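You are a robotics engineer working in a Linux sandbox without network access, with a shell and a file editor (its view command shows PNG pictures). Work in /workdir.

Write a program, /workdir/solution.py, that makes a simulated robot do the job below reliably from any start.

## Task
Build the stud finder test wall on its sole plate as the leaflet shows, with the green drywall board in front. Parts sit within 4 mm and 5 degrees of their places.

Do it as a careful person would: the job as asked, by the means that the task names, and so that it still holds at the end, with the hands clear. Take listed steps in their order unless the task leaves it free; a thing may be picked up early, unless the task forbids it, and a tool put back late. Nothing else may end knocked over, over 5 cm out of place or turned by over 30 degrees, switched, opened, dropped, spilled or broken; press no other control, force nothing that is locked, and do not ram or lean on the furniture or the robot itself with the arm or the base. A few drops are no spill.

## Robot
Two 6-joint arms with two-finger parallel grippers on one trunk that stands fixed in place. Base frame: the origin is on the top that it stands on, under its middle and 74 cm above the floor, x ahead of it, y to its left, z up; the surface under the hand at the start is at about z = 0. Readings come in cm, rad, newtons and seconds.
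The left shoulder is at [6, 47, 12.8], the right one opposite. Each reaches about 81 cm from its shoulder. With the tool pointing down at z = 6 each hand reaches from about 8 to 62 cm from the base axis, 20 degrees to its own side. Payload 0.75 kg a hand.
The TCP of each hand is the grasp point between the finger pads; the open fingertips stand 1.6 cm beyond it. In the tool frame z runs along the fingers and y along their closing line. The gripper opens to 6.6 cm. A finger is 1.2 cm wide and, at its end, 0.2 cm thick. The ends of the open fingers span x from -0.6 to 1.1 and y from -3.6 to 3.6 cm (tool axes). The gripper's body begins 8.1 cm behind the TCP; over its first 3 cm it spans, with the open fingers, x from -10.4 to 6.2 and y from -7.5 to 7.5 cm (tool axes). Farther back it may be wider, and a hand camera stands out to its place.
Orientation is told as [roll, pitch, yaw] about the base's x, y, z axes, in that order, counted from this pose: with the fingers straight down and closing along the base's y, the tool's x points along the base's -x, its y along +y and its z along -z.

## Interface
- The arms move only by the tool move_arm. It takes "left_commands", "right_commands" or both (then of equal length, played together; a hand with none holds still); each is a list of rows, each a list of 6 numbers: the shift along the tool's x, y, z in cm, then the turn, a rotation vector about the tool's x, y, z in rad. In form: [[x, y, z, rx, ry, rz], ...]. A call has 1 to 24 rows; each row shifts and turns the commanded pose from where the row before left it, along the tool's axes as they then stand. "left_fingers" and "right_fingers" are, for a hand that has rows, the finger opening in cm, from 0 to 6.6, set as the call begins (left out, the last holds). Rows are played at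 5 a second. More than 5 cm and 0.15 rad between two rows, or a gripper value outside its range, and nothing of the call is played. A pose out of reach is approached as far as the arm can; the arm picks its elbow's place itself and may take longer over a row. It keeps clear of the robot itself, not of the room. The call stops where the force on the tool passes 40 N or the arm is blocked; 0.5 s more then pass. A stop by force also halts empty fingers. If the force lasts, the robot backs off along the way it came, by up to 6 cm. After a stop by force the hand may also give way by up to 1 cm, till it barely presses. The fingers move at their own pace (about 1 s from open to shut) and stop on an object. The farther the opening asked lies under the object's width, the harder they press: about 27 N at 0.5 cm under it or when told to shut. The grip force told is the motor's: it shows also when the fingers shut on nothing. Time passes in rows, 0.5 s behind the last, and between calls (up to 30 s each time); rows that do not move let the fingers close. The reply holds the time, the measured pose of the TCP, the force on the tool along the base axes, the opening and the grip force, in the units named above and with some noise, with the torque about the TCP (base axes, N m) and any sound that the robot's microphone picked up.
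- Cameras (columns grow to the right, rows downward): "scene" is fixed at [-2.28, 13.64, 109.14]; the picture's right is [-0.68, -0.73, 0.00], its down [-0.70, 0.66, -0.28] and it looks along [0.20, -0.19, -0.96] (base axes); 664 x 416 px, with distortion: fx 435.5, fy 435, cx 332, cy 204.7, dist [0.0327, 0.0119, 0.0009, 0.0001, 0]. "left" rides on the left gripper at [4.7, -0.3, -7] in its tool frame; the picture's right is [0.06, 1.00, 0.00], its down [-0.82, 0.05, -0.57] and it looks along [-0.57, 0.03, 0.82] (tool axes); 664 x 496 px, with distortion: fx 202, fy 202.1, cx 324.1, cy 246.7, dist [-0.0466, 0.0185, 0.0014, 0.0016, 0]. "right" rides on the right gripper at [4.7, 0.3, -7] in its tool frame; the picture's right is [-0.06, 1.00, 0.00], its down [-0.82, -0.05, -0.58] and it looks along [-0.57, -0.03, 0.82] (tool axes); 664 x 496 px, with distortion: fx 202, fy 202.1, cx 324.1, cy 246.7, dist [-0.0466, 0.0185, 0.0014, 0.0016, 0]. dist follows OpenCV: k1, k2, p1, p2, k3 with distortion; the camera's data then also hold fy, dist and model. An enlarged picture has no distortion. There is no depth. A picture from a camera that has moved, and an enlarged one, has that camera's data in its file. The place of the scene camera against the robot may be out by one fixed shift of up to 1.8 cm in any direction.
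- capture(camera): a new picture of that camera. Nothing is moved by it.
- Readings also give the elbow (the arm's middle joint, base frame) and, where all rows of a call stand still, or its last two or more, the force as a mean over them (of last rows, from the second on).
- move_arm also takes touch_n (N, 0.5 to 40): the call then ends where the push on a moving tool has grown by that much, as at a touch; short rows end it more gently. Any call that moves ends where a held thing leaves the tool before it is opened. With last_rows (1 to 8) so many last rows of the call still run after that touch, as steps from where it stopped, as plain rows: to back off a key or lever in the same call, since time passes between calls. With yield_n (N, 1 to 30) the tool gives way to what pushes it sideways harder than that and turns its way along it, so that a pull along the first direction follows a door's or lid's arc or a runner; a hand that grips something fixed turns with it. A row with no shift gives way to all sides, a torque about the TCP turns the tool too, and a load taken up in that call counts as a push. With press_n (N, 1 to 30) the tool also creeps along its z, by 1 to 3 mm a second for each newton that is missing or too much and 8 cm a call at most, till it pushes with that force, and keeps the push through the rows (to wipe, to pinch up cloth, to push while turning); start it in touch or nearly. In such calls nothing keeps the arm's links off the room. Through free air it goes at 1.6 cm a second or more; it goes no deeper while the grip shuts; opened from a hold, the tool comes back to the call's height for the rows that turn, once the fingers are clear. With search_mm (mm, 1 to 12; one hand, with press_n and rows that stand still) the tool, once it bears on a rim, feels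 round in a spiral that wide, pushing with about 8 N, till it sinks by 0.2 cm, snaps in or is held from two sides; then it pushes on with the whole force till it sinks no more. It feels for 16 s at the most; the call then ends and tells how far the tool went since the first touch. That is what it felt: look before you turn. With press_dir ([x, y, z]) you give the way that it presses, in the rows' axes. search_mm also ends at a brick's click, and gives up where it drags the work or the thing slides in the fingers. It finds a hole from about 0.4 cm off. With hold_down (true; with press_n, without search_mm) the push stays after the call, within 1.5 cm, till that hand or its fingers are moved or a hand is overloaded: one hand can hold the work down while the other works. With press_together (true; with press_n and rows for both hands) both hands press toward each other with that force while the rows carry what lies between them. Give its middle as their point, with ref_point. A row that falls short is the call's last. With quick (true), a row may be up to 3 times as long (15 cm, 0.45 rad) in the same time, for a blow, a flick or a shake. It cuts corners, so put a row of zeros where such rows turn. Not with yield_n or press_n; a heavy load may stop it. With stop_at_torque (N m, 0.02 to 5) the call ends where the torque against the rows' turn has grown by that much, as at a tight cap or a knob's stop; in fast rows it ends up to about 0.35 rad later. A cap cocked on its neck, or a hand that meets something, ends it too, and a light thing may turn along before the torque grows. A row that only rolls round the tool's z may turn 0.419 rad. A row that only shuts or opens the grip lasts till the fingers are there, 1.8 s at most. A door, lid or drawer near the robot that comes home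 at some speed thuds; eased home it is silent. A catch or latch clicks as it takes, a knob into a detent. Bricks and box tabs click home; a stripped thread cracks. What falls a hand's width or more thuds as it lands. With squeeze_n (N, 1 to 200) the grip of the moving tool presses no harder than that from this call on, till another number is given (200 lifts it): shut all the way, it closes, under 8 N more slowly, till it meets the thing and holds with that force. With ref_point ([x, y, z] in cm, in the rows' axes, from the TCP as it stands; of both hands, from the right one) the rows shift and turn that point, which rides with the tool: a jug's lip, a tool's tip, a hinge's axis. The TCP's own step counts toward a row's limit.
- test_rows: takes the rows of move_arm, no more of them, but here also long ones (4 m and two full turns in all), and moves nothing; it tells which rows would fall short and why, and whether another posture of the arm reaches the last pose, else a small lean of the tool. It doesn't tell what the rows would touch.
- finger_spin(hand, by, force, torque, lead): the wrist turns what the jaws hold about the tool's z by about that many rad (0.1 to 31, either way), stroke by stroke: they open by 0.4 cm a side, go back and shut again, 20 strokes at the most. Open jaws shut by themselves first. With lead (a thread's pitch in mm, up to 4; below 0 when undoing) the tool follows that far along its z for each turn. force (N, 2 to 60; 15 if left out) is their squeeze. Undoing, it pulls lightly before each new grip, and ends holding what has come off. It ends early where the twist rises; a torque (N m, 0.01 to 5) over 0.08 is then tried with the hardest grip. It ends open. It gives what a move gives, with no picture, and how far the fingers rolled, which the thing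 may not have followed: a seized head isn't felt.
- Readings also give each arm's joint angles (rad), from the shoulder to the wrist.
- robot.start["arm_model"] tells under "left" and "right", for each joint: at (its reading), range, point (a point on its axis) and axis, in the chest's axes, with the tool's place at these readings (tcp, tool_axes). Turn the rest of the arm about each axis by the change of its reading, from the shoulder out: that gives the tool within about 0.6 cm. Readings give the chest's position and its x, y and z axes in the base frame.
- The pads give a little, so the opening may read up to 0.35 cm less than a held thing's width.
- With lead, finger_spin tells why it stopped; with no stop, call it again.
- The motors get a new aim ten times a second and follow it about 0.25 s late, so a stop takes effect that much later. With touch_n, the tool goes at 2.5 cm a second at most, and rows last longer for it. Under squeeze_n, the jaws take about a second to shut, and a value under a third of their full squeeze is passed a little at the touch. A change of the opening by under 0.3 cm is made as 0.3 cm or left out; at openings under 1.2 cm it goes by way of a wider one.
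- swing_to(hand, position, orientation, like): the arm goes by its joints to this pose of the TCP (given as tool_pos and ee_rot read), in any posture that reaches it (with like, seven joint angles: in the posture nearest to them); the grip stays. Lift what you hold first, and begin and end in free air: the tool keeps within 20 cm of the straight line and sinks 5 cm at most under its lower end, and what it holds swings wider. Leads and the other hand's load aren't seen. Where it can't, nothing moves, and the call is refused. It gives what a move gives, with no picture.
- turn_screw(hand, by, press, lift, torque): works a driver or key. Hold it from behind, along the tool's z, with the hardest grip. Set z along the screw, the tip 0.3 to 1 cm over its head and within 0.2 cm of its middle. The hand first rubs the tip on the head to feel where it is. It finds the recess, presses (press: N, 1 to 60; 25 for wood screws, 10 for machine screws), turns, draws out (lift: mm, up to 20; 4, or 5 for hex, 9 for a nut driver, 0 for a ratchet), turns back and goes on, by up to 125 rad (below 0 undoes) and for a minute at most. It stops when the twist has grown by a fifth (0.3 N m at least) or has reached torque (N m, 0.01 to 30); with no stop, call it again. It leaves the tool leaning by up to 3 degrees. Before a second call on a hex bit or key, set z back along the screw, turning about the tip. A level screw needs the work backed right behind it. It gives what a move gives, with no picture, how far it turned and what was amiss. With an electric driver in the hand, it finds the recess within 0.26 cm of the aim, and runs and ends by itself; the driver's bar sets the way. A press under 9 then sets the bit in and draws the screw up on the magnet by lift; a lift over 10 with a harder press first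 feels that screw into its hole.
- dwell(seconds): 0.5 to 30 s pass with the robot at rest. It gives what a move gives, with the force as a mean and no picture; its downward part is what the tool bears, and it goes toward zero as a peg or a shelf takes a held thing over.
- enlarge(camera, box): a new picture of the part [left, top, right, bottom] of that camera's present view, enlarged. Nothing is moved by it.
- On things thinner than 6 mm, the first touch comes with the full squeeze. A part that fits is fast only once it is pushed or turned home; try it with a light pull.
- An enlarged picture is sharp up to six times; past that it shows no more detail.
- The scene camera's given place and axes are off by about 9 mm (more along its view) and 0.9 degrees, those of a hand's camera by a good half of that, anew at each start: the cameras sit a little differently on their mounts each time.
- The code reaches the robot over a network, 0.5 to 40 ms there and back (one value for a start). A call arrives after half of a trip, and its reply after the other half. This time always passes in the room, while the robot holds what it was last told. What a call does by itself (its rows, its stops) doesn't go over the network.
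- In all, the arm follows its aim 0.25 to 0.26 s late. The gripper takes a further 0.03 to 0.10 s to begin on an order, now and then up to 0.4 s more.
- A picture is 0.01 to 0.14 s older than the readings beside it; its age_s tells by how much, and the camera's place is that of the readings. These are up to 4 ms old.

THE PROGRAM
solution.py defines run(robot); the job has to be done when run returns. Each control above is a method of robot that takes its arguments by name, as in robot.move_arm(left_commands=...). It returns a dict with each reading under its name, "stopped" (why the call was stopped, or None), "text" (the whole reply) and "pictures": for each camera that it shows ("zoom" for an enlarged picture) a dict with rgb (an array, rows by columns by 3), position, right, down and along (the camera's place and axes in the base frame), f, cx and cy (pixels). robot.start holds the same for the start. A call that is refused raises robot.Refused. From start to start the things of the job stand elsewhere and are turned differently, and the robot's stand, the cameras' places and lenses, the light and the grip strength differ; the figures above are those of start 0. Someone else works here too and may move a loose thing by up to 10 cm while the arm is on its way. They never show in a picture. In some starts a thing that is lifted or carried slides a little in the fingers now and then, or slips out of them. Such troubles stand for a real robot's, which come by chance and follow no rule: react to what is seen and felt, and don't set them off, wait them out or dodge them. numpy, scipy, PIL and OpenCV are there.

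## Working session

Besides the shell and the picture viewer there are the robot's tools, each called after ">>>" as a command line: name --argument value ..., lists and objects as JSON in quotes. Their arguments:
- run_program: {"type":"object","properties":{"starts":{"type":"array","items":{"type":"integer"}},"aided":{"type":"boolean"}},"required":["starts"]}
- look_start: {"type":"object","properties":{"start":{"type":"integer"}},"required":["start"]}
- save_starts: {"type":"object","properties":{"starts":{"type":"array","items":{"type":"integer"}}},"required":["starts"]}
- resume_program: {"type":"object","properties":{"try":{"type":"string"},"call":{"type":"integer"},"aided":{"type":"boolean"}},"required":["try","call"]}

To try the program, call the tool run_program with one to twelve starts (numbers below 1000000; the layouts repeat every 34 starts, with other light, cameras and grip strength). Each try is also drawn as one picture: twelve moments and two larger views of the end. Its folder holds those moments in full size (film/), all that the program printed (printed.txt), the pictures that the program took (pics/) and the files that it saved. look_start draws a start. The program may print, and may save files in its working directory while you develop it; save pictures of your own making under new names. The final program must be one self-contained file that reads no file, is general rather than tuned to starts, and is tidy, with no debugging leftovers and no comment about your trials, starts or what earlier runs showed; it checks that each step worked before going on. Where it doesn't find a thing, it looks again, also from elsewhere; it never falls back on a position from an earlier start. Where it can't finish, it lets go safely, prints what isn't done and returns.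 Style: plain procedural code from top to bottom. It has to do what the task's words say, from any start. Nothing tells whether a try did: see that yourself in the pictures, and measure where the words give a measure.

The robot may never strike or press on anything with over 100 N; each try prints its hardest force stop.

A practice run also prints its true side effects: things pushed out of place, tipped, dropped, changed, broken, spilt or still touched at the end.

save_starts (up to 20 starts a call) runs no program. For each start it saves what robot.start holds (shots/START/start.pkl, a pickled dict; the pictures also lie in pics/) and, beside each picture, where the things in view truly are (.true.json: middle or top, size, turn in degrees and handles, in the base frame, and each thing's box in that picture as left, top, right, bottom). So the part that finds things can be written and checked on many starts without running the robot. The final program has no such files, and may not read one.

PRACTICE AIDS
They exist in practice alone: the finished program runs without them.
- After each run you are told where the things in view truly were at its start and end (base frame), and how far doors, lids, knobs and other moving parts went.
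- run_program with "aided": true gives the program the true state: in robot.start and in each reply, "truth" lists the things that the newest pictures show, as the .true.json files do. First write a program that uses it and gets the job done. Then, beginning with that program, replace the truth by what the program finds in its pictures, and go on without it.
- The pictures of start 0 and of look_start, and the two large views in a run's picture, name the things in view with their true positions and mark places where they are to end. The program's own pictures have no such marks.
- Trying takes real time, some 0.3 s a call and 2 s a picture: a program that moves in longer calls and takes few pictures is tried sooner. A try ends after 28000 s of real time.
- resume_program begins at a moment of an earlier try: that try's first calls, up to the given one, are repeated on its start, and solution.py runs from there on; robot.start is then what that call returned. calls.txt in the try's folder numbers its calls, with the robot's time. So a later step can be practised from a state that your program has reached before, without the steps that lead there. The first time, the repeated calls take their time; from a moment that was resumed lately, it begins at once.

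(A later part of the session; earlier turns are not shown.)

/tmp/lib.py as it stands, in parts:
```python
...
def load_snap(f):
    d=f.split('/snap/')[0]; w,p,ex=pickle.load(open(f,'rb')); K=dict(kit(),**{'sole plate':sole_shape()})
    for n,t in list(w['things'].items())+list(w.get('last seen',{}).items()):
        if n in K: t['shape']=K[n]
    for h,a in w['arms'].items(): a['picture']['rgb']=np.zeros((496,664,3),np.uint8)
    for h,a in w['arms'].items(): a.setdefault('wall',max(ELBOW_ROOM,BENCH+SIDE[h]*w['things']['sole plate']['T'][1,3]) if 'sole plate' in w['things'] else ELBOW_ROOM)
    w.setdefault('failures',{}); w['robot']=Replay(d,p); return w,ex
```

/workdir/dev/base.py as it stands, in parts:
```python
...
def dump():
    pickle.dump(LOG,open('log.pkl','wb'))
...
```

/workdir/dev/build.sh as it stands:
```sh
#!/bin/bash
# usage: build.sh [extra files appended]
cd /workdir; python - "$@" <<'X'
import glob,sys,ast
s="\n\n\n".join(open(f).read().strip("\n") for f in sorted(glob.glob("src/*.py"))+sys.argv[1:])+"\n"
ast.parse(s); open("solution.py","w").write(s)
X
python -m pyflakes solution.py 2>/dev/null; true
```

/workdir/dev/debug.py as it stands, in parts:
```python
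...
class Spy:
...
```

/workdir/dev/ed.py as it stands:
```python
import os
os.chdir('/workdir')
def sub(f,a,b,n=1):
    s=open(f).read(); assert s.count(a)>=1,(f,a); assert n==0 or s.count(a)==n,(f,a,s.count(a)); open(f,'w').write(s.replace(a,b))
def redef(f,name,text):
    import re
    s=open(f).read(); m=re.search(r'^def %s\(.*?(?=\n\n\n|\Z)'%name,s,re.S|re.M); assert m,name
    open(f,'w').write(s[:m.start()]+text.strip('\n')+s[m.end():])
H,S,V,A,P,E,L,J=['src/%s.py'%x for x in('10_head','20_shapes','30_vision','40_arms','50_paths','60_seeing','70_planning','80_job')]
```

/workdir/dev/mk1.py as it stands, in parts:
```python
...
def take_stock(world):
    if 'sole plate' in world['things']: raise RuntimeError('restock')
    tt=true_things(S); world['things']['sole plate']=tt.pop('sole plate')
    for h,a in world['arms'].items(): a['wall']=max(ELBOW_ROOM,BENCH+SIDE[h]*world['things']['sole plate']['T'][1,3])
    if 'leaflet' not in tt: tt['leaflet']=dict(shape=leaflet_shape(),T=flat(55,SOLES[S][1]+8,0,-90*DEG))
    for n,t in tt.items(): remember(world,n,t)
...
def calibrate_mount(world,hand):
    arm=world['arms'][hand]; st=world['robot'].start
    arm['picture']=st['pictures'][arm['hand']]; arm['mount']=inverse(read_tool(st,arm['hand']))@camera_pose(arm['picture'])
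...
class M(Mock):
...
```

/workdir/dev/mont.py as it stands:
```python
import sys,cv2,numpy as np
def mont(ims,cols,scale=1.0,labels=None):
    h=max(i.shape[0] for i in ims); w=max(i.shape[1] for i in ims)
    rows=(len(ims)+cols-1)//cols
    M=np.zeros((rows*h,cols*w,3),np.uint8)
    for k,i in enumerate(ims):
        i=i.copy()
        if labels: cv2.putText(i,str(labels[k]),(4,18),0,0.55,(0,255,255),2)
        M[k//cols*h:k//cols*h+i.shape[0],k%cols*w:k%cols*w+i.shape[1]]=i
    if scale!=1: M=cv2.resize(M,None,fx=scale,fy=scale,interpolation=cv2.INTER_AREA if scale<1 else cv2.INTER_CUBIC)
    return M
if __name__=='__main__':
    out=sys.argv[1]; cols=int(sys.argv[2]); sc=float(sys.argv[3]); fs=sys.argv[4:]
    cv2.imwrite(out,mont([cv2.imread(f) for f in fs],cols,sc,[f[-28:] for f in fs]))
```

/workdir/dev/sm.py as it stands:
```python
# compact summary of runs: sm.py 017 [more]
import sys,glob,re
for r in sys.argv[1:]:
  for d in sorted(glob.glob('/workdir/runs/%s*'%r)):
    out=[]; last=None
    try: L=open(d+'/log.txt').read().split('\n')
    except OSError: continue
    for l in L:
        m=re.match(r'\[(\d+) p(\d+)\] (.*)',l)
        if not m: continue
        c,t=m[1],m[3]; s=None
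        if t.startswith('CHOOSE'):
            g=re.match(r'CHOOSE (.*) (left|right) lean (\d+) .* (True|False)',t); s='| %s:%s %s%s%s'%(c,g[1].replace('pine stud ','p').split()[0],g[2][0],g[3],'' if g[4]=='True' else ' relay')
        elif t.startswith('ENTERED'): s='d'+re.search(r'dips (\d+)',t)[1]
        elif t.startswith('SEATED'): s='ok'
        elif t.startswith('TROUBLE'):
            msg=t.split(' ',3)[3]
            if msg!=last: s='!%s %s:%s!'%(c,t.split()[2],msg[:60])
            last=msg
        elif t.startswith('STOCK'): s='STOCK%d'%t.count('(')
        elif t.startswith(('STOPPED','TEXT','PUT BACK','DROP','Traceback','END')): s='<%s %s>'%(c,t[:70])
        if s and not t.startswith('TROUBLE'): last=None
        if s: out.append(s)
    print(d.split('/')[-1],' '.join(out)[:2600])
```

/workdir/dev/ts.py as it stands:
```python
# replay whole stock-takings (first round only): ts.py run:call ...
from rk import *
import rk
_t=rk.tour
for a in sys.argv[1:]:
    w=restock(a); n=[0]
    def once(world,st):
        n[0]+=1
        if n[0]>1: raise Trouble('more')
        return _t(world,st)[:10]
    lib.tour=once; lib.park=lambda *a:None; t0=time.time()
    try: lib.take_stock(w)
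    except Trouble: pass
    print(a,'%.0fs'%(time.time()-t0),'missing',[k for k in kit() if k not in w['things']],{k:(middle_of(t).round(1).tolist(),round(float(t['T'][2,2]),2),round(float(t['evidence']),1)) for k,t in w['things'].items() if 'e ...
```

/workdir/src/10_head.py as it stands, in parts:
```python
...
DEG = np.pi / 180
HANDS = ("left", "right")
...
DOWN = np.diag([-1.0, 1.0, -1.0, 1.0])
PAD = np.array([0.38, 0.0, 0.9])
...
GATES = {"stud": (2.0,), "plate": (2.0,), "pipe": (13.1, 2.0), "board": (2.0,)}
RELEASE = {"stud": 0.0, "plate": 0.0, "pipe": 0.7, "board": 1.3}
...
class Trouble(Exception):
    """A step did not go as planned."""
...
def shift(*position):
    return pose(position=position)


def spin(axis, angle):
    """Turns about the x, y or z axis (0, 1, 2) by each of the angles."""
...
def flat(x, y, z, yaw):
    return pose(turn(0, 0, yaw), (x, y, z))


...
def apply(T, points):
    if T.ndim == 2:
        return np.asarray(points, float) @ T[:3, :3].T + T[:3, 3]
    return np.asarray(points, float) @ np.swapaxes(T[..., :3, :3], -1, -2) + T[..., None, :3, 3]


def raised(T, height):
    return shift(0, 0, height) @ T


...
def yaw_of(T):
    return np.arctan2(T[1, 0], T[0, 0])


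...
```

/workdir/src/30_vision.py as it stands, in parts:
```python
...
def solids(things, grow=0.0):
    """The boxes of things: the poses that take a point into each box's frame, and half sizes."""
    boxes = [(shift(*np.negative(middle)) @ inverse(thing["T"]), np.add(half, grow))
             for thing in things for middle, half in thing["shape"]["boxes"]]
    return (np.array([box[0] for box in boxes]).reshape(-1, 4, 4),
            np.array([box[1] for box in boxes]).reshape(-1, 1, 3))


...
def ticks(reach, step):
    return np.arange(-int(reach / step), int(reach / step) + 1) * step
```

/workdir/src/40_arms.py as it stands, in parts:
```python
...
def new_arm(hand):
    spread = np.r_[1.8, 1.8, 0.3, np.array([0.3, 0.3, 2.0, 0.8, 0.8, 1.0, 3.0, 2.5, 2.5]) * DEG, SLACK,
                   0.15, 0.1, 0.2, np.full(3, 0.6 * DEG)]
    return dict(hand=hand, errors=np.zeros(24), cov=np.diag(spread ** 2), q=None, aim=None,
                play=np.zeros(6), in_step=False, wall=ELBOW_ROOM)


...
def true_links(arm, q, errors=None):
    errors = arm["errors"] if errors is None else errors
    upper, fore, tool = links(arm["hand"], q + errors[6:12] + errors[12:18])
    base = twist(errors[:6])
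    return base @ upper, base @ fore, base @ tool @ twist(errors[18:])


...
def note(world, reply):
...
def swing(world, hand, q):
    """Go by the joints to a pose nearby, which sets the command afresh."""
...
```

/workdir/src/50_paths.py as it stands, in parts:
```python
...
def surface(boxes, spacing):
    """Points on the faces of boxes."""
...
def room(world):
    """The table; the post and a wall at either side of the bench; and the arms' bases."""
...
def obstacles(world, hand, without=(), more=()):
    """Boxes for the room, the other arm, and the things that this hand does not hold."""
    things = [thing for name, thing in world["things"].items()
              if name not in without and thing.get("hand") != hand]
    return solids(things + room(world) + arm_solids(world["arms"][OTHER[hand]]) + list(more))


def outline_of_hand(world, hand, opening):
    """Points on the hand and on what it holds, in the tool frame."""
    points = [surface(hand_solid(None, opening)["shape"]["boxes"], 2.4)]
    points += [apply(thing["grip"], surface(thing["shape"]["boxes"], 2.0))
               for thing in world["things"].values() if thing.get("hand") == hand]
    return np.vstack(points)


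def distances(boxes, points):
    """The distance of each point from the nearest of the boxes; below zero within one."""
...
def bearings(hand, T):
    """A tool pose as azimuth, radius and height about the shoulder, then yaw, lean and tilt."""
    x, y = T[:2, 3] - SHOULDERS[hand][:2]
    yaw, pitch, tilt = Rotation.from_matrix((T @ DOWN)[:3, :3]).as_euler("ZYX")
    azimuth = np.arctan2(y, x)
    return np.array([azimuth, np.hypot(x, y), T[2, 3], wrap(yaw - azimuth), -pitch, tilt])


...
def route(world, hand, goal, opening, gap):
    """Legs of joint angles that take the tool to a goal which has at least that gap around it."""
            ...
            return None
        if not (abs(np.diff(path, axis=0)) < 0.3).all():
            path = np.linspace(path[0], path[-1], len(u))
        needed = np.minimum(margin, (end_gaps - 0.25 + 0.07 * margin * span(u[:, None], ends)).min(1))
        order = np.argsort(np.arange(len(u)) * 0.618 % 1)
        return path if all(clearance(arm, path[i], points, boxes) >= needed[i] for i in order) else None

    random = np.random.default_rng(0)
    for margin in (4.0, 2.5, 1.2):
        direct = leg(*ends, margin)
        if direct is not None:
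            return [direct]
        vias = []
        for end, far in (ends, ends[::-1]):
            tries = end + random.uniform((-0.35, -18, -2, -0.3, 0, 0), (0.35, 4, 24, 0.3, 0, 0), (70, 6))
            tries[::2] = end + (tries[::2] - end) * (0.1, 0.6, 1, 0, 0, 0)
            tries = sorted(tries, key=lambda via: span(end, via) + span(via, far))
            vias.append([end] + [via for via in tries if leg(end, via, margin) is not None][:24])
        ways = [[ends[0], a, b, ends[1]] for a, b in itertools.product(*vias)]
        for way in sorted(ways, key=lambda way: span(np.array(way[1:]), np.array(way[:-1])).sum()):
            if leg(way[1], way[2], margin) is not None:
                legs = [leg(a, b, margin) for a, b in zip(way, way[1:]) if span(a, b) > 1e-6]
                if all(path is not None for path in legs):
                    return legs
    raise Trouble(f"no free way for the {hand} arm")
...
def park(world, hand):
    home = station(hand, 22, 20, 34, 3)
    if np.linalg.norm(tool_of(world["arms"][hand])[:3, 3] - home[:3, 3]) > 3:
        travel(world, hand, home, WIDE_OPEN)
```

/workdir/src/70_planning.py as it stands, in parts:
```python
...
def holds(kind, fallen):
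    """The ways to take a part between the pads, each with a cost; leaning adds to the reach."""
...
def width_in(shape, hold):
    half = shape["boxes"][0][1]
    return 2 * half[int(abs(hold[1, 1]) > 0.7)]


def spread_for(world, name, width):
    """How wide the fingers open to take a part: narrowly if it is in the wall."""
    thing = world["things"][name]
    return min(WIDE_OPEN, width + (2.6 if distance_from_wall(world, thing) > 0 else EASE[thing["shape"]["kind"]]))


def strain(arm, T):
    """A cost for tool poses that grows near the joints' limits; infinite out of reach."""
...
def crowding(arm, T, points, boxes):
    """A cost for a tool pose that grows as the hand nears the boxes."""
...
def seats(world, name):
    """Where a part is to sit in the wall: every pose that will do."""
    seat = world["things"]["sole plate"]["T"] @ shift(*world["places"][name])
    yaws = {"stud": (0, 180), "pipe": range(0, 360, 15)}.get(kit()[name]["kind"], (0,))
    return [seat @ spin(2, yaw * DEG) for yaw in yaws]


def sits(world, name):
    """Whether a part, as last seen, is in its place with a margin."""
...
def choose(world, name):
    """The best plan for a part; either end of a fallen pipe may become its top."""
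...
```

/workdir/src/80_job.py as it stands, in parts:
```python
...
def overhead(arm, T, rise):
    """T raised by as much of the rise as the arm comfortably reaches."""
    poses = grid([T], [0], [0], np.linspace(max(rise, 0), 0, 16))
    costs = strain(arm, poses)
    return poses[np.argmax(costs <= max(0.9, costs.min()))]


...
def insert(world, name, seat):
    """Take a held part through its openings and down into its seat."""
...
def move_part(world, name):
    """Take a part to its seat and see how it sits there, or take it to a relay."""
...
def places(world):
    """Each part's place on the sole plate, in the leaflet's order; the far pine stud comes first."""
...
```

```bash
cd /workdir && python - <<'X'
import sys; sys.path.insert(0,'dev')
from ed import *
sub(P,'''    for margin in (4.0, 2.5, 1.2):
''','''    modest = (-0.35, -18, -2, -0.3, 0, 0), (0.35, 4, 24, 0.3, 0, 0)
    bold = (-0.5, -14, -2, -0.5, -0.4, 0), (0.5, 14, 24, 0.5, 0.6, 0)
    for margin, detours in ((4.0, modest), (2.5, modest), (1.2, modest), (2.5, bold), (1.2, bold)):
''')
sub(P,'''            tries = end + random.uniform((-0.35, -18, -2, -0.3, 0, 0), (0.35, 4, 24, 0.3, 0, 0), (70, 6))
            tries[::2] = end + (tries[::2] - end) * (0.1, 0.6, 1, 0, 0, 0)
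''','''            tries = end + random.uniform(*detours, (70, 6))
            tries[::2] = end + (tries[::2] - end) * (0.1, 0.6, 1, 0, 1, 0)
''')
X
cd dev && cat > tmp_a.py <<'X'
from lib import *
w,ex=load_snap('/workdir/runs/022_start33/snap/0175_route.pkl')
name='steel stud'
hand,hold,spot,last=choose(w,name)
arm=w['arms'][hand]; t=w['things'][name]
pad=apply(t['T']@hold,PAD)[2]
T=overhead(arm,t['T']@hold,20-pad); t0=time.time()
legs=route(w,hand,T,6.6,-.5); print(time.time()-t0)
for l in legs: print(len(l),bearings(hand,true_links(arm,l[-1])[2]))
X
python tmp_a.py;  rm -f /tmp/mk/log*.txt; timeout 200 python mk1.py 8 | tail -2; grep -E "CHOOSE|TROUBLE|ROUTE|STOPPED" /tmp/mk/log*.txt | cut -c1-260 | tail -4
```

```text
0.7351768016815186
24 [-1.15 34.33 18.28  0.87  0.39 -0.  ]
8 [-1.16 25.96 14.68  0.87  0.73 -0.  ]
The wall is built.
8 calls 245 rows 2418 22s
[154 p0] CHOOSE white pipe right lean 10 pad [ 0.   0.  13.8] to [31.37 -7.88  1.2 ] True t=12
[191 p0] CHOOSE blue conduit right lean 10 pad [ 0.   0.  13.8] to [ 31.37 -11.48   1.2 ] True t=14
[225 p0] CHOOSE plywood board right lean 0 pad [ 0.   0.  12.2] to [34.57 -4.08  1.2 ] True t=17
[256 p0] CHOOSE drywall board right lean 0 pad [ 0.   0.  12.2] to [28.17 -4.08  1.2 ] True t=20
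```

```bash
cd /workdir && cat dev/mock.py; grep -h "TROUBLE in sight\|TROUBLE in play" runs/01[6-9]*/log.txt runs/021*/log.txt | sed 's/^\[[^]]*\] //' | sort | uniq -c; ls runs/021_start27; cat runs/021_start27/printed.txt | head
```

```text
# kinematic stand-in for the robot, for checking plans offline
from lib import *
class Mock:
    class Refused(Exception): pass
    def __init__(s,n):
        s.start=start(n%34); s.T={h:read_tool(s.start,h) for h in HANDS}; s.o={h:6.6 for h in HANDS}; s.q={h:solve(h,s.T[h]) for h in HANDS}; s.calls=0; s.rows=0; s.width={}
    def follow(s,h):
        q=solve(h,s.T[h]); q=q+droop(q); s.q[h]=np.clip(s.q[h],q-friction(q)*1.1,q+friction(q)*1.1)
    def reply(s):
        s.calls+=1; r=dict(stopped=None,text='')
        for h in HANDS:
            s.follow(h); T=links(h,s.q[h])[2]
            r[h+'_tool_pos']=T[:3,3]; r[h+'_ee_rot']=Rotation.from_matrix((T@DOWN)[:3,:3]).as_euler('xyz'); r[h+'_opening']=max(s.o[h],s.width.get(h,0)); r[h+'_wrist_force']=[0,0,0]; r[h+'_joint angles']=[0]*7
        return r
    def swing_to(s,hand,position,orientation,like=None):
        s.T[hand]=pose(Rotation.from_euler('xyz',orientation).as_matrix(),position)@DOWN; return s.reply()
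    def move_arm(s,**k):
        for h in HANDS:
            rows=k.get(h+'_commands',[]); assert len(rows)<=24; s.rows+=len(rows)
            for r in rows:
                assert np.linalg.norm(r[:3])<=5 and np.linalg.norm(r[3:])<=.15,r
                s.T[h]=s.T[h]@twist(np.array(r)); s.follow(h)
            if h+'_fingers' in k: s.o[h]=k[h+'_fingers']
        return s.reply()
    def test_rows(s,**k): return dict(text='every row is in reach')
    def capture(s,camera): return dict(pictures=s.start['pictures'])
      1 TROUBLE in play move_arm was refused: 6.61 is not a number from 0 to 6.6
      1 TROUBLE in play the drywall board slipped out of the fingers
      8 TROUBLE in play the left arm was stopped: out of reach
      1 TROUBLE in play the pine stud 1 slipped out of the fingers
      1 TROUBLE in play the plywood board slipped out of the fingers
      1 TROUBLE in play the right arm was stopped: stopped in row 6 (right hand): the held thing left the tool; the commanded pose is now the measured one
      1 TROUBLE in play the right arm was stopped: stopped in row 7 (right hand): the force on the tool passed its limit at 42 N (the readings are from after the stop); the commanded pose is now the measured one
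      1 TROUBLE in play the right arm was stopped: stopped in row 7 (right hand): the force on the tool passed its limit at 43 N (the readings are from after the stop); the commanded pose is now the measured one
      2 TROUBLE in play the top plate slipped out of the fingers
      2 TROUBLE in sight the plywood board is no longer where it was
      2 TROUBLE in sight the top plate is no longer where it was
calls.txt
film
film.png
log.txt
moves.pkl
pics
printed.txt
snap
solution.py
The wall is built.
```

```bash
cd /workdir/dev && (timeout 570 python ts.py 020_start15:97 020_start15:373 020_start19:154 020_start21:125 > /tmp/ts_a.txt 2>&1 & timeout 570 python ts.py 020_start20:51 020_start20:223 020_start22:587 > /tmp/ts_b.txt 2>&1; wait); cat /tmp/ts_a.txt /tmp/ts_b.txt | cut -c1-520
```

```text
020_start15:97 20s missing [] {'pine stud 2': ([22.3, 24.7, 5.7], 1.0, 2.7), 'white pipe': ([14.0, -25.7, 8.5], 1.0, 1.1)}
020_start15:373 20s missing [] {'white pipe': ([23.4, -23.8, 2.9], -0.21, 3.2)}
020_start19:154 28s missing [] {'steel stud': ([31.2, 26.9, 1.9], 0.0, 1.9)}
020_start21:125 30s missing [] {'pine stud 1': ([27.8, 14.2, 4.0], 0.38, 1.9)}
020_start20:51 38s missing [] {'plywood board': ([42.0, -31.4, 7.2], 1.0, 1.2), 'pine stud 1': ([30.0, 31.2, 1.3], 0.0, 2.0)}
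020_start20:223 33s missing [] {'steel stud': ([37.8, 45.1, 1.3], -0.0, 1.9)}
020_start22:587 21s missing [] {'blue conduit': ([27.3, -28.0, 3.8], -0.0, 2.7)}
```

```bash
cd /workdir/dev && cat > mk3.py <<'X'
# whole job on the kinematic mock with random arm errors and one displaced loose part: mk3.py seed count
import lib,os,sys,io,contextlib
from lib import *
exec(open('/workdir/dev/mk1.py').read().split('for S in map')[0])
seed,count=int(sys.argv[1]),int(sys.argv[2])
for k in range(seed,seed+count):
    rng=np.random.default_rng(k); S=k%34; r=M(S)
    w={"robot":lib.Spy(r),"arms":{h:new_arm(h) for h in HANDS},"things":{},"last seen":{},"origins":{},"failures":{}}
    note(w,r.start); t0=time.time(); n0=[]; what=''
    try:
        for h,a in w['arms'].items():
            lib.swing(w,h,a['q']+(0,-.22,.06,0,.06,0)); lib.park(w,h); calibrate_mount(w,h)
            a['errors']=rng.normal(size=24)*np.sqrt(np.diag(a['cov']))*.6
        take_stock(w)
        if rng.random()<.7:
            name=str(rng.choice(['pine stud 1','pine stud 2','steel stud','top plate'])); t=w['things'][name]
            boxes=solids([x for n,x in w['things'].items() if n!=name]+room(w)[1:])
            for _ in range(200):
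                a=rng.random()*2*np.pi; d=rng.uniform(4,10); T=shift(d*np.cos(a),d*np.sin(a),0)@t['T']@spin(2,rng.uniform(-.3,.3))
                if distances(boxes,apply(T,surface(t['shape']['boxes'],1))).min()>1.5: t['T']=T; what='%s@%s'%(name,np.round(T[:2,3])); break
        w['places']=places(w); c0=lib.choose
        def ch(world,name):
            m=c0(world,name); n0.append('%s%d%s'%(m[0][0],round(np.degrees(np.arccos(-m[1][2,2]))),'' if m[3] else 'R')); return m
        lib.choose=ch
        try:
            for name in w['places']:
                for _ in range(3):
                    if not lib.sits(w,name): lib.move_part(w,name)
                if not lib.sits(w,name): raise Trouble('not seated')
                w['things'][name]['seated']=True
        finally: lib.choose=c0
        res='ok'
    except Trouble as e: res='FAIL %s: %s'%(name,e)
    print(k,'S',S,what,' '.join(n0),res,'%.0fs'%(time.time()-t0),flush=True)
X
(timeout 1500 python mk3.py 0 60 > /tmp/mk_a.txt 2>&1 & timeout 1500 python mk3.py 60 60 > /tmp/mk_b.txt 2>&1; wait); cat /tmp/mk_a.txt /tmp/mk_b.txt | grep -c " ok "; cat /tmp/mk_a.txt /tmp/mk_b.txt | grep -v " ok "
```

```text
Still running in the background as job /tmp/bash_jobs.1000/04e245247167 (pid 12922).
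```

```bash
cat /tmp/bash_jobs.1000/04e245247167/stdout | cut -c1-220; cat /tmp/mk_a.txt /tmp/mk_b.txt | grep -c R; cat /tmp/mk_a.txt /tmp/mk_b.txt | wc -l
```

```text
118
12 S 12 steel stud@[48. 46.] l0 l0 l10 FAIL top plate: no way to bring the top plate to its place 4s
114 S 12 pine stud 2@[15. 32.] l0 l0 l0 l12 l28 l44 r52 FAIL plywood board: no way to bring the plywood board to its place 14s
18
120
```

```bash
cd /workdir/dev && grep " S 12 " /tmp/mk_a.txt /tmp/mk_b.txt; cd .. ; python dev/sm.py '0*_start12' | cut -c1-400; cd dev; cat > tmp_a.py <<'X'
import lib,os,sys
from lib import *
src=open('/workdir/dev/mk3.py').read()
exec(src.replace("    print(k,'S'","    dump(w,name)\n    print(k,'S'").replace("seed,count=int","""def dump(w,name):
    t=w['things'][name]; print('sole',w['things']['sole plate']['T'][:2,3],name,t['T'][:3,3],yaw_of(t['T'])/DEG,{h:(a['wall'],a['errors'][:3],a['errors'][3:12]/DEG) for h,a in w['arms'].items()})
    poses,costs=holds(t['shape']['kind'],False); seat=seats(w,name)[0]; kind=t['shape']['kind']
    for h,a in w['arms'].items():
        for hold in poses:
            s=[strain(a,raised(T,z)@hold) for T,z in((t['T'],0),(t['T'],6),(seat,RELEASE[kind]),(seat,GATES[kind][0]+2.5))]
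            if np.isfinite(s[:2]).all() or np.isfinite(s[2:]).all():
                p,b=outline_of_hand(w,h,spread_for(w,name,width_in(t['shape'],hold))),obstacles(w,h,[name])
                c=[crowding(a,T@hold,p,b) if np.isfinite(s[i]) else -1 for i,T in((0,t['T']),(2,raised(seat,RELEASE[kind])))]
                print(h,apply(hold,PAD)[0].round(),(np.arcsin(hold[0,2])/DEG).round(),hold[1,1].round(),np.array(s),np.array(c))
seed,count=int"""))
X
python tmp_a.py 114 1 | cut -c1-420 | head -70
```

```text
/tmp/mk_a.txt:12 S 12 steel stud@[48. 46.] l0 l0 l10 FAIL top plate: no way to bring the top plate to its place 4s
/tmp/mk_a.txt:46 S 12 top plate@[25. 58.] l0 l0 l0 l0 l28 l44 r44 r44 r36 ok 26s
/tmp/mk_b.txt:80 S 12 pine stud 2@[17. 32.] l0 l0 l0 l20 l28 l36 r44 r36 r28 ok 23s
/tmp/mk_b.txt:114 S 12 pine stud 2@[15. 32.] l0 l0 l0 l12 l28 l44 r52 FAIL plywood board: no way to bring the plywood board to its place 14s
014_start12 STOCK10 | 27:p1 l0 d5 ok | 101:p2 l0 d1 ok | 142:steel l0 d4 ok !198 choose:no way to bring the top plate to its place! STOCK7 !219 choose:no way to bring the top plate to its place! STOCK7 !240 choose:no way to bring the top plate to its place! STOCK7 !261 choose:no way to bring the top plate to its place! STOCK7 !282 choose:no way to bring the top plate to its place! STOCK7 !303 choo
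017_start12 STOCK10 | 32:p1 l0 d1 ok | 76:p2 l0 d1 ok | 116:steel l0 d1 ok | 160:top l12 d1 ok | 210:copper l28 d1 d1 ok | 301:white l36 d8 d1 ok | 453:blue r44 d6 d1 ok | 586:plywood r44 d1 | 645:plywood l0 d1 ok | 689:drywall r36 <704 STOPPED move_arm stopped in row 6 (right hand): the held thing left th> !704 play:the right arm was stopped: stopped in row 6 (right hand): th! <704 PUT BACK drywa
sole [31.02 17.5 ] plywood board [ 45.  -12.    0.8] -121.99999999999999 {'left': (np.float64(90.50474448311806), array([-0.92,  0.23, -0.16]), array([ 0.16,  0.22,  0.24, -0.18,  0.07, -0.15, -1.2 , -0.63,  0.18])), 'right': (60.5, array([-1.47, -0.52,  0.03]), array([ 0.04, -0.14, -0.84,  0.75, -0.84,  0.93, -1.84,  1.9 ,  0.75]))}
left -3.0 -12.0 1.0 [ inf  inf 0.06 0.08] [-1.    1.63]
left -3.0 0.0 1.0 [ inf  inf 0.04 0.05] [-1.    1.32]
left -3.0 10.0 1.0 [ inf  inf 0.04 0.04] [-1.   1.6]
left -3.0 20.0 1.0 [ inf  inf 0.06 0.06] [-1.    1.86]
left -3.0 28.0 1.0 [ inf  inf 0.1  0.09] [-1.    2.22]
left -3.0 36.0 1.0 [ inf  inf 0.15 0.14] [-1.    2.62]
left -3.0 44.0 1.0 [ inf  inf 0.24 0.21] [-1. inf]
left -3.0 52.0 1.0 [ inf  inf 0.33 0.3 ] [-1. inf]
left -3.0 62.0 1.0 [ inf  inf 0.47 0.43] [-1. inf]
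left -3.0 72.0 1.0 [ inf  inf 0.61 0.56] [-1.    7.71]
left -3.0 12.0 -1.0 [ inf  inf 0.16 0.16] [-1.    1.63]
left -3.0 0.0 -1.0 [ inf  inf 0.18 0.19] [-1.    1.32]
left -3.0 -10.0 -1.0 [ inf  inf 0.21 0.23] [-1.   1.6]
left -3.0 -20.0 -1.0 [ inf  inf 0.26 0.32] [-1.    1.84]
left -3.0 -28.0 -1.0 [ inf  inf 0.35 0.5 ] [-1.    1.99]
left -3.0 -36.0 -1.0 [ inf  inf 0.57 0.99] [-1.   2.3]
left 0.0 -12.0 1.0 [ inf  inf 0.07 0.11] [-1.    1.63]
left 0.0 0.0 1.0 [ inf  inf 0.04 0.06] [-1.    1.32]
left 0.0 10.0 1.0 [ inf  inf 0.04 0.05] [-1.   1.6]
left 0.0 20.0 1.0 [ inf  inf 0.06 0.06] [-1.    1.84]
left 0.0 28.0 1.0 [ inf  inf 0.09 0.08] [-1.    2.12]
left 0.0 36.0 1.0 [ inf  inf 0.15 0.13] [-1.    3.35]
left 0.0 44.0 1.0 [ inf  inf 0.23 0.2 ] [-1.   6.4]
left 0.0 52.0 1.0 [ inf  inf 0.34 0.3 ] [-1. inf]
left 0.0 62.0 1.0 [ inf  inf 0.49 0.44] [-1. inf]
left 0.0 72.0 1.0 [ inf  inf 0.64 0.59] [-1. inf]
left 0.0 12.0 -1.0 [ inf  inf 0.17 0.18] [-1.    1.63]
left 0.0 0.0 -1.0 [ inf  inf 0.2  0.21] [-1.    1.32]
left 0.0 -10.0 -1.0 [ inf  inf 0.24 0.26] [-1.   1.6]
left 0.0 -20.0 -1.0 [ inf  inf 0.31 0.41] [-1.    1.86]
left 0.0 -28.0 -1.0 [ inf  inf 0.47 0.76] [-1.    2.28]
left 3.0 -12.0 1.0 [ inf  inf 0.11 0.17] [-1. inf]
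left 3.0 0.0 1.0 [ inf  inf 0.05 0.07] [-1. inf]
left 3.0 10.0 1.0 [ inf  inf 0.04 0.05] [-1. inf]
left 3.0 20.0 1.0 [ inf  inf 0.05 0.06] [-1. inf]
left 3.0 28.0 1.0 [ inf  inf 0.08 0.08] [-1. inf]
left 3.0 36.0 1.0 [ inf  inf 0.14 0.12] [-1.    2.53]
left 3.0 44.0 1.0 [ inf  inf 0.22 0.19] [-1.   2.6]
left 3.0 52.0 1.0 [ inf  inf 0.34 0.29] [-1.    3.89]
left 3.0 62.0 1.0 [ inf  inf 0.5  0.45] [-1. inf]
left 3.0 72.0 1.0 [ inf  inf 0.68 0.62] [-1. inf]
left 3.0 12.0 -1.0 [ inf  inf 0.18 0.19] [-1. inf]
left 3.0 0.0 -1.0 [ inf  inf 0.22 0.24] [-1. inf]
left 3.0 -10.0 -1.0 [ inf  inf 0.28 0.32] [-1. inf]
left 3.0 -20.0 -1.0 [ inf  inf 0.41 0.6 ] [-1. inf]
left 3.0 -28.0 -1.0 [ inf  inf 0.73 1.41] [-1. inf]
right -3.0 -12.0 1.0 [1.04 1.89  inf  inf] [ 0. -1.]
right -3.0 -20.0 -1.0 [0.16 0.37  inf  inf] [ 0. -1.]
right -3.0 -28.0 -1.0 [0.09 0.15  inf  inf] [ 0. -1.]
right -3.0 -36.0 -1.0 [0.09 0.09  inf  inf] [ 0. -1.]
right -3.0 -44.0 -1.0 [0.22 0.11  inf  inf] [ 0. -1.]
right -3.0 -52.0 -1.0 [0.79 0.29  inf  inf] [ 1.99 -1.  ]
right -3.0 -62.0 -1.0 [1.46 1.   2.2   inf] [2.85  inf]
right -3.0 -72.0 -1.0 [ inf 1.55 1.16 1.19] [-1. inf]
right 0.0 -12.0 1.0 [0.74 0.97  inf  inf] [ 0. -1.]
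right 0.0 -10.0 -1.0 [0.21 0.54  inf  inf] [ 0. -1.]
right 0.0 -20.0 -1.0 [0.08 0.16  inf  inf] [ 0. -1.]
right 0.0 -28.0 -1.0 [0.06 0.08  inf  inf] [ 0. -1.]
right 0.0 -36.0 -1.0 [0.09 0.07  inf  inf] [ 0. -1.]
right 0.0 -44.0 -1.0 [0.27 0.11  inf  inf] [ 0. -1.]
right 0.0 -52.0 -1.0 [0.85 0.32 1.76  inf] [1.99  inf]
right 0.0 -62.0 -1.0 [1.35 0.95 0.7  0.78] [2.85  inf]
right 0.0 -72.0 -1.0 [ inf 1.54 0.83 0.76] [-1. inf]
right 3.0 -12.0 1.0 [0.58 0.7   inf  inf] [ 0. -1.]
right 3.0 0.0 1.0 [0.91 1.29  inf  inf] [ 0. -1.]
right 3.0 0.0 -1.0 [0.26 0.8   inf  inf] [ 0. -1.]
right 3.0 -10.0 -1.0 [0.1 0.2 inf inf] [ 0. -1.]
right 3.0 -20.0 -1.0 [0.05 0.08  inf  inf] [ 0. -1.]
right 3.0 -28.0 -1.0 [0.05 0.06  inf  inf] [ 0. -1.]
```

```bash
cd /workdir/dev && python tmp_a.py 114 1 | cut -c1-420 | tail -n +71 | head -12; python tmp_a.py 12 1 | cut -c1-420 | awk 'NR==1 || !/\[ *inf +inf/' | head -40
```

```text
right 3.0 -36.0 -1.0 [0.1  0.06  inf  inf] [ 0. -1.]
right 3.0 -44.0 -1.0 [0.32 0.12 1.36  inf] [ 0. inf]
right 3.0 -52.0 -1.0 [0.85 0.34 0.53 0.69] [0.14  inf]
right 3.0 -62.0 -1.0 [1.25 0.87 0.51 0.48] [0.97  inf]
right 3.0 -72.0 -1.0 [ inf 1.47 0.77 0.69] [-1. inf]
114 S 12 pine stud 2@[15. 32.] l0 l0 l0 l12 l28 l44 r52 FAIL plywood board: no way to bring the plywood board to its place 14s
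sole [31.02 17.5 ] top plate [20.  52.2  0. ] -85.0 {'left': (np.float64(90.50474448311806), array([-0.01,  1.13,  0.13]), array([ 0.13,  0.29, -1.45, -0.3 , -0.63, -0.06,  1.8 , -0.03,  0.74])), 'right': (60.5, array([-0.65, -0.64, -0.05]), array([-0.13,  0.14, -1.92,  0.4 , -0.3 , -0.33, -2.43, -0.22, -0.37]))}
left -6.0 10.0 1.0 [ inf 1.13 0.03 0.03] [-1.  0.]
left -6.0 20.0 1.0 [1.51 0.38 0.06 0.06] [inf  0.]
left -6.0 28.0 1.0 [0.69 0.36 0.11 0.09] [inf  0.]
left -6.0 36.0 1.0 [0.75 0.45 0.17 0.14] [inf  0.]
left -6.0 44.0 1.0 [1.06 0.61 0.26 0.22] [inf  0.]
left -6.0 52.0 1.0 [1.49 0.82 0.37 0.31] [inf  0.]
left -6.0 62.0 1.0 [ inf 1.18 0.52 0.44] [-1.  0.]
left -6.0 72.0 1.0 [ inf 1.64 0.66 0.58] [-1.    0.02]
left -6.0 12.0 -1.0 [ inf 0.34 0.16 0.17] [-1.  0.]
left -3.0 28.0 1.0 [ inf 0.84 0.1  0.08] [-1.  0.]
left -3.0 36.0 1.0 [1.69 0.51 0.16 0.13] [inf  0.]
left -3.0 44.0 1.0 [1.18 0.55 0.26 0.21] [ inf 0.03]
left -3.0 52.0 1.0 [1.49 0.73 0.38 0.31] [ inf 1.17]
left -3.0 62.0 1.0 [ inf 1.09 0.55 0.46] [-1.    3.67]
left -3.0 72.0 1.0 [ inf 1.64 0.72 0.62] [-1.    5.29]
left 0.0 44.0 1.0 [ inf 1.24 0.26 0.2 ] [-1.  0.]
left 0.0 52.0 1.0 [2.72 0.89 0.39 0.31] [ inf 1.67]
left 0.0 62.0 1.0 [ inf 1.08 0.58 0.48] [-1.  4.]
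left 0.0 72.0 1.0 [ inf 1.67 0.77 0.66] [-1. inf]
left 3.0 72.0 1.0 [ inf 2.56 0.83 0.7 ] [-1. inf]
12 S 12 steel stud@[48. 46.] l0 l0 l10 FAIL top plate: no way to bring the top plate to its place 4s
```

```bash
cd /workdir && python - <<'X'
import sys; sys.path.insert(0,'dev')
from ed import *
redef(L,'holds','''
def holds(kind, fallen):
    """The ways to take a part between the pads, each with a cost.  Leaning adds to the reach; so
    does a hold near one end, which is a last resort because the part may then tip."""
    height, end, step = {"stud": (9.8, 0, 90), "pipe": (13.8, 0, 15),
                         "plate": (1.15, 9, 180), "board": (12.2, 6, 180)}[kind]
    leans, spots = (-12, 0, 10, 20, 28, 36, 44, 52, 62, 72), [(x, 0) for x in ticks(end, 3)]
    if fallen:
        leans, spots, step = range(-132, 133, 12), [(0, 0), (0, -3.5), (0, -7)], max(step, 90)
    ways = list(itertools.product(spots, range(0, 360, step), leans))
    poses = [flat(x, 0, height + z, yaw * DEG) @ spin(1, -lean * DEG) @ DOWN @ shift(*-PAD)
             for (x, z), yaw, lean in ways]
    costs = [np.hypot(x, z) / 5 + 2 * (0 < abs(x) == end) + (min(abs(lean), 72) / 42) ** 2
             for (x, z), _, lean in ways]
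    return np.array(poses), np.array(costs)
''')
X
cd dev; (python mk3.py 12 1; python mk3.py 46 1) & (python mk3.py 114 1; python mk3.py 80 1); wait; sed -n 1,25p ../src/60_seeing.py
```

```text
12 S 12 steel stud@[48. 46.] l0 l0 l10 l12 l28 l44 r52 r44 r36 ok 21s
114 S 12 pine stud 2@[15. 32.] l0 l0 l0 l12 l28 l44 r52 r44 r36 ok 21s
80 S 12 pine stud 2@[17. 32.] l0 l0 l0 l20 l28 l36 r44 r36 r28 ok 22s
46 S 12 top plate@[25. 58.] l0 l0 l0 l0 l28 l44 r44 r36 r36 ok 29s
# ---------------------------------------------------------------- finding things

def camera_pose(picture):
    left, _, right = np.linalg.svd(np.stack([picture[k] for k in ("right", "down", "along")], 1))
    return pose(left @ right, picture["position"])


def calibrate_mount(world, hand):
    """Find where the hand's camera sits against the fingers, which it always has in view."""
    arm = world["arms"][hand]
    rest(world, hand, 8)
    picture = ask(world, "capture", camera=hand)["pictures"][hand]
    told = inverse(links(hand, arm["q"])[2]) @ camera_pose(picture)
    view = new_view(picture, hand, np.eye(4), 1e-10 * np.eye(6), told)
    shape = fingers_shape(arm["opening"])
    poses = grid([np.eye(4)], ticks(1.4, 0.2), ticks(1.4, 0.2), ticks(1.8, 0.2))
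    fingers = dict(shape=shape, hand=hand, grip=poses[scores([view], shape, poses, 3).argmax()])
    fit([view], {"fingers": fingers}, {"fingers": [0.5] * 3 + [0.4 * DEG] * 3}, (8, 5, 3, 2))
    arm.update(mount=inverse(fingers["grip"]) @ told, picture=picture)


def blank_view(arm):
    """A view that only tells what the hand's camera would have in sight."""
    view = new_view(arm["picture"], arm["hand"], tool_of(arm), None, arm["mount"])
    mask_fingers(view, arm["opening"])
```

```bash
cd /workdir && dev/build.sh dev/debug.py && ls runs | grep -E "^0(1[6-9]|2)" | tr '\n' ' '; python -c "
import pickle; S=pickle.load(open('dev/soles.pkl','rb')); print({k:tuple(round(float(x)) for x in S[k]) for k in range(34)})"
```

```text
016_start2 017_start0 017_start11 017_start12 017_start16 017_start3 017_start7 018_start0 018_start11 018_start14 018_start16 018_start7 018_start9 019_start1 019_start10 019_start13 019_start5 019_start6 019_start8 020_start15 020_start17 020_start19 020_start20 020_start21 020_start22 021_start23 021_start24 021_start27 021_start28 021_start29 021_start30 022_start18 022_start2 022_start31 022_start32 022_start33 022_start4 {0: (33, -4), 1: (31, -4), 2: (31, -3), 3: (31, -3), 4: (32, -8), 5: (26, 2), 6: (30, -2), 7: (31, 18), 8: (31, -4), 9: (30, -4), 10: (32, -3), 11: (31, -14), 12: (31, 18), 13: (32, -3), 14: (21, 3), 15: (26, -9), 16: (27, 1), 17: (31, 2), 18: (30, -14), 19: (31, -3), 20: (31, -4), 21: (31, -3), 22: (31, -3), 23: (22, 3), 24: (27, -7), 25: (31, 7), 26: (20, -4), 27: (31, -7), 28: (26, 2), 29: (30, -3), 30: (31, -3), 31: (32, -3), 32: (31, -3), 33: (32, -12)}
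```

>>> run_program --starts '[46,42,67,65,35,37]'

```text
start 46: the program ran to its end; ended at 1063 s after 646 calls; force stops 0; side effects: none; picture: runs/023_start46/film.png
truly, at the start (base frame, cm): pine stud middle [34.6, 51.0, 6.7], turned -100.0 degrees; steel stud middle [43.1, 48.8, 6.7], turned -150.0 degrees; pine stud middle [21.2, 30.0, 6.7], turned -47.0 degrees; top plate middle [20.0, 52.2, 0.9], turned -85.0 degrees; copper pipe middle [22.4, -11.3, 8.5], turned -118.0 degrees; white pipe middle [19.3, -17.0, 8.5], turned -118.0 degrees; blue conduit middle [16.3, -22.7, 8.5], turned -118.0 degrees; drywall board middle [39.9, -8.8, 7.3], turned -122.0 degrees; plywood board middle [45.0, -12.0, 7.3], turned -122.0 degrees; pipe block middle [19.3, -17.0, 1.5], turned -118.0 degrees; board stand middle [42.4, -10.4, 1.3], turned -122.0 degrees; test wall leaflet middle [59.9, 31.8, 13.3], turned -98.0 degrees
truly, at the end (base frame, cm): pine stud middle [31.0, 27.8, 7.9], turned -90.0 degrees; steel stud middle [31.0, 17.0, 7.9], turned 90.0 degrees; pine stud middle [31.0, 6.2, 7.9], turned -90.0 degrees; top plate middle [31.0, 17.0, 13.4], turned -90.0 degrees; copper pipe middle [30.9, 22.5, 9.1], turned -93.0 degrees; white pipe middle [31.0, 13.2, 9.1], turned -87.0 degrees; blue conduit middle [31.0, 9.6, 9.1], turned -179.0 degrees; drywall board middle [27.8, 16.9, 7.7], turned -90.0 degrees; plywood board middle [34.2, 17.1, 7.7], turned -90.0 degrees; pipe block middle [19.3, -17.0, 1.5], turned -118.0 degrees; test wall leaflet middle [59.9, 31.8, 13.3], turned -98.0 degrees
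The wall is built.

start 42: the program ran to its end; ended at 937 s after 562 calls; force stops 0; side effects: none; picture: runs/023_start42/film.png
truly, at the start (base frame, cm): pine stud middle [24.0, 18.1, 6.7], turned 10.0 degrees; steel stud middle [32.1, 36.7, 6.7], turned -97.0 degrees; pine stud middle [36.3, 18.3, 6.7], turned -99.0 degrees; top plate middle [11.3, 20.1, 0.9], turned -82.0 degrees; copper pipe middle [12.4, -23.4, 8.5], turned -59.0 degrees; white pipe middle [15.7, -29.0, 8.5], turned -59.0 degrees; blue conduit middle [19.1, -34.6, 8.5], turned -59.0 degrees; drywall board middle [36.8, -24.0, 7.3], turned -124.0 degrees; plywood board middle [41.8, -27.4, 7.3], turned -124.0 degrees; board stand middle [39.3, -25.7, 1.3], turned -124.0 degrees; pipe block middle [15.7, -29.0, 1.5], turned -59.0 degrees; test wall leaflet middle [56.3, 14.5, 13.3], turned -72.0 degrees; sanding block middle [67.0, -33.0, 1.5], turned -98.0 degrees
truly, at the end (base frame, cm): pine stud middle [31.0, -13.8, 7.9], turned -90.0 degrees; steel stud middle [31.0, -3.0, 7.9], turned -90.0 degrees; pine stud middle [31.0, 7.8, 7.9], turned -91.0 degrees; top plate middle [31.1, -3.0, 13.4], turned -90.0 degrees; copper pipe middle [31.0, 2.5, 9.1], turned -97.0 degrees; white pipe middle [31.1, -6.9, 9.1], turned -75.0 degrees; blue conduit middle [30.9, -10.4, 9.1], turned -28.0 degrees; drywall board middle [27.8, -3.0, 7.7], turned -90.0 degrees; plywood board middle [34.2, -3.1, 7.7], turned -90.0 degrees; pipe block middle [15.7, -29.0, 1.5], turned -59.0 degrees; board stand middle [39.3, -25.7, 1.3], turned -123.0 degrees
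The wall is built.

start 67: the program ran to its end; ended at 977 s after 577 calls; force stops 0; side effects: none; picture: runs/023_start67/film.png
truly, at the start (base frame, cm): pine stud middle [19.7, 11.2, 6.7], turned -74.0 degrees; steel stud middle [30.8, 23.1, 6.7], turned -97.0 degrees; pine stud middle [39.4, 5.2, 6.7], turned 169.0 degrees; top plate middle [11.2, 18.9, 0.9], turned 98.0 degrees; copper pipe middle [25.9, -33.6, 8.5], turned -73.0 degrees; white pipe middle [27.8, -39.8, 8.5], turned -73.0 degrees; blue conduit middle [29.7, -46.0, 8.5], turned -73.0 degrees; drywall board middle [43.5, -44.7, 7.3], turned -83.0 degrees; plywood board middle [49.4, -43.9, 7.3], turned -83.0 degrees; pipe block middle [27.8, -39.8, 1.5], turned -73.0 degrees; board stand middle [46.4, -44.3, 1.3], turned -83.0 degrees
truly, at the end (base frame, cm): pine stud middle [31.0, -2.2, 7.9], turned -90.0 degrees; steel stud middle [31.0, -13.0, 7.9], turned 90.0 degrees; pine stud middle [31.0, -23.8, 7.9], turned 90.0 degrees; top plate middle [31.0, -13.0, 13.4], turned -90.0 degrees; copper pipe middle [30.9, -7.5, 9.1], turned -39.0 degrees; white pipe middle [30.9, -16.8, 9.1], turned -57.0 degrees; blue conduit middle [31.0, -20.5, 9.1], turned -2.0 degrees; drywall board middle [27.8, -13.1, 7.7], turned -90.0 degrees; plywood board middle [34.2, -13.0, 7.7], turned -90.0 degrees; pipe block middle [27.8, -39.8, 1.5], turned -73.0 degrees; board stand middle [46.4, -44.3, 1.3], turned -83.0 degrees
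The wall is built.

start 65: the program ran to its end; ended at 1024 s after 595 calls; force stops 0; side effects: none; picture: runs/023_start65/film.png
truly, at the start (base frame, cm): pine stud middle [23.2, 26.2, 6.7], turned -66.0 degrees; steel stud middle [41.0, 36.0, 6.7], turned 122.0 degrees; pine stud middle [32.0, 21.1, 6.7], turned -121.0 degrees; top plate middle [11.4, 25.8, 0.9], turned -114.0 degrees; copper pipe middle [24.0, -22.9, 8.5], turned -95.0 degrees; white pipe middle [23.5, -29.4, 8.5], turned -95.0 degrees; blue conduit middle [22.9, -35.9, 8.5], turned -95.0 degrees; drywall board middle [38.9, -31.6, 7.3], turned -92.0 degrees; plywood board middle [44.9, -31.8, 7.3], turned -92.0 degrees; board stand middle [41.9, -31.7, 1.3], turned -92.0 degrees; pipe block middle [23.5, -29.4, 1.5], turned -95.0 degrees; test wall leaflet middle [57.6, 9.2, 13.3], turned -78.0 degrees; sanding block middle [67.0, -33.0, 1.5], turned -98.0 degrees; parts bin middle [63.0, -59.0, 6.3], turned -86.0 degrees
truly, at the end (base frame, cm): pine stud middle [31.0, 7.8, 7.9], turned -90.0 degrees; steel stud middle [31.0, -3.0, 7.9], turned 90.0 degrees; pine stud middle [31.0, -13.8, 7.9], turned -90.0 degrees; top plate middle [31.0, -3.0, 13.4], turned -90.0 degrees; copper pipe middle [30.9, 2.5, 9.1], turned -101.0 degrees; white pipe middle [30.9, -6.9, 9.1], turned -70.0 degrees; blue conduit middle [31.0, -10.4, 9.1], turned -54.0 degrees; drywall board middle [27.8, -3.0, 7.7], turned -90.0 degrees; plywood board middle [34.1, -2.9, 7.7], turned -90.0 degrees; pipe block middle [23.4, -29.5, 1.5], turned -95.0 degrees; board stand middle [41.6, -31.7, 1.3], turned -92.0 degrees
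The wall is built.

start 35: the program ran to its end; ended at 953 s after 565 calls; force stops 0; side effects: none; picture: runs/023_start35/film.png
truly, at the start (base frame, cm): pine stud middle [36.1, 28.9, 6.7], turned 109.0 degrees; steel stud middle [42.3, 35.3, 6.7], turned -124.0 degrees; pine stud middle [42.2, 9.1, 6.7], turned -88.0 degrees; top plate middle [14.7, 25.3, 0.9], turned 7.0 degrees; copper pipe middle [16.3, -19.8, 8.5], turned -121.0 degrees; white pipe middle [13.0, -25.4, 8.5], turned -121.0 degrees; blue conduit middle [9.6, -30.9, 8.5], turned -121.0 degrees; drywall board middle [45.3, -33.0, 7.3], turned -89.0 degrees; plywood board middle [51.3, -32.8, 7.3], turned -89.0 degrees; test wall leaflet middle [59.4, 6.4, 13.3], turned -86.0 degrees; board stand middle [48.3, -32.9, 1.3], turned -89.0 degrees; pipe block middle [13.0, -25.4, 1.5], turned -121.0 degrees; sanding block middle [67.0, -33.0, 1.5], turned -98.0 degrees
truly, at the end (base frame, cm): pine stud middle [31.0, 7.8, 7.9], turned 90.0 degrees; steel stud middle [31.0, -3.0, 7.9], turned 90.0 degrees; pine stud middle [31.0, -13.8, 7.9], turned -90.0 degrees; top plate middle [31.0, -3.0, 13.4], turned -90.0 degrees; copper pipe middle [30.9, 2.3, 9.1], turned -127.0 degrees; white pipe middle [31.0, -6.8, 9.1], turned -128.0 degrees; blue conduit middle [31.0, -10.5, 9.1], turned -145.0 degrees; drywall board middle [27.8, -2.9, 7.7], turned -90.0 degrees; plywood board middle [34.2, -2.9, 7.7], turned -90.0 degrees; pipe block middle [13.0, -25.4, 1.5], turned -121.0 degrees; board stand middle [48.1, -32.9, 1.3], turned -89.0 degrees
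The wall is built.

start 37: the program ran to its end; ended at 1037 s after 648 calls; force stops 0; side effects: none; picture: runs/023_start37/film.png
truly, at the start (base frame, cm): pine stud middle [31.4, 29.0, 6.7], turned -97.0 degrees; steel stud middle [30.6, 36.3, 6.7], turned 68.0 degrees; pine stud middle [32.6, 18.5, 6.7], turned -134.0 degrees; top plate middle [18.2, 24.8, 0.9], turned -62.0 degrees; copper pipe middle [15.6, -21.8, 8.5], turned -68.0 degrees; white pipe middle [18.1, -27.8, 8.5], turned -68.0 degrees; blue conduit middle [20.5, -33.8, 8.5], turned -68.0 degrees; drywall board middle [32.7, -37.7, 7.3], turned -102.0 degrees; plywood board middle [38.6, -38.9, 7.3], turned -102.0 degrees; test wall leaflet middle [48.8, 5.7, 13.3], turned -83.0 degrees; board stand middle [35.6, -38.3, 1.3], turned -102.0 degrees; pipe block middle [18.1, -27.8, 1.5], turned -68.0 degrees; sanding block middle [67.0, -33.0, 1.5], turned -98.0 degrees
truly, at the end (base frame, cm): pine stud middle [31.0, 7.8, 7.9], turned -90.0 degrees; steel stud middle [31.0, -3.0, 7.9], turned 90.0 degrees; pine stud middle [31.0, -13.8, 7.9], turned 90.0 degrees; top plate middle [31.0, -3.0, 13.4], turned -90.0 degrees; copper pipe middle [30.9, 2.5, 9.1], turned -96.0 degrees; white pipe middle [31.0, -6.9, 9.1], turned -78.0 degrees; blue conduit middle [31.1, -10.3, 9.1], turned -28.0 degrees; drywall board middle [27.8, -3.1, 7.7], turned -90.0 degrees; plywood board middle [34.2, -2.9, 7.7], turned -90.0 degrees; pipe block middle [18.1, -27.9, 1.5], turned -68.0 degrees; board stand middle [35.5, -38.3, 1.3], turned -102.0 degrees
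The wall is built.
```

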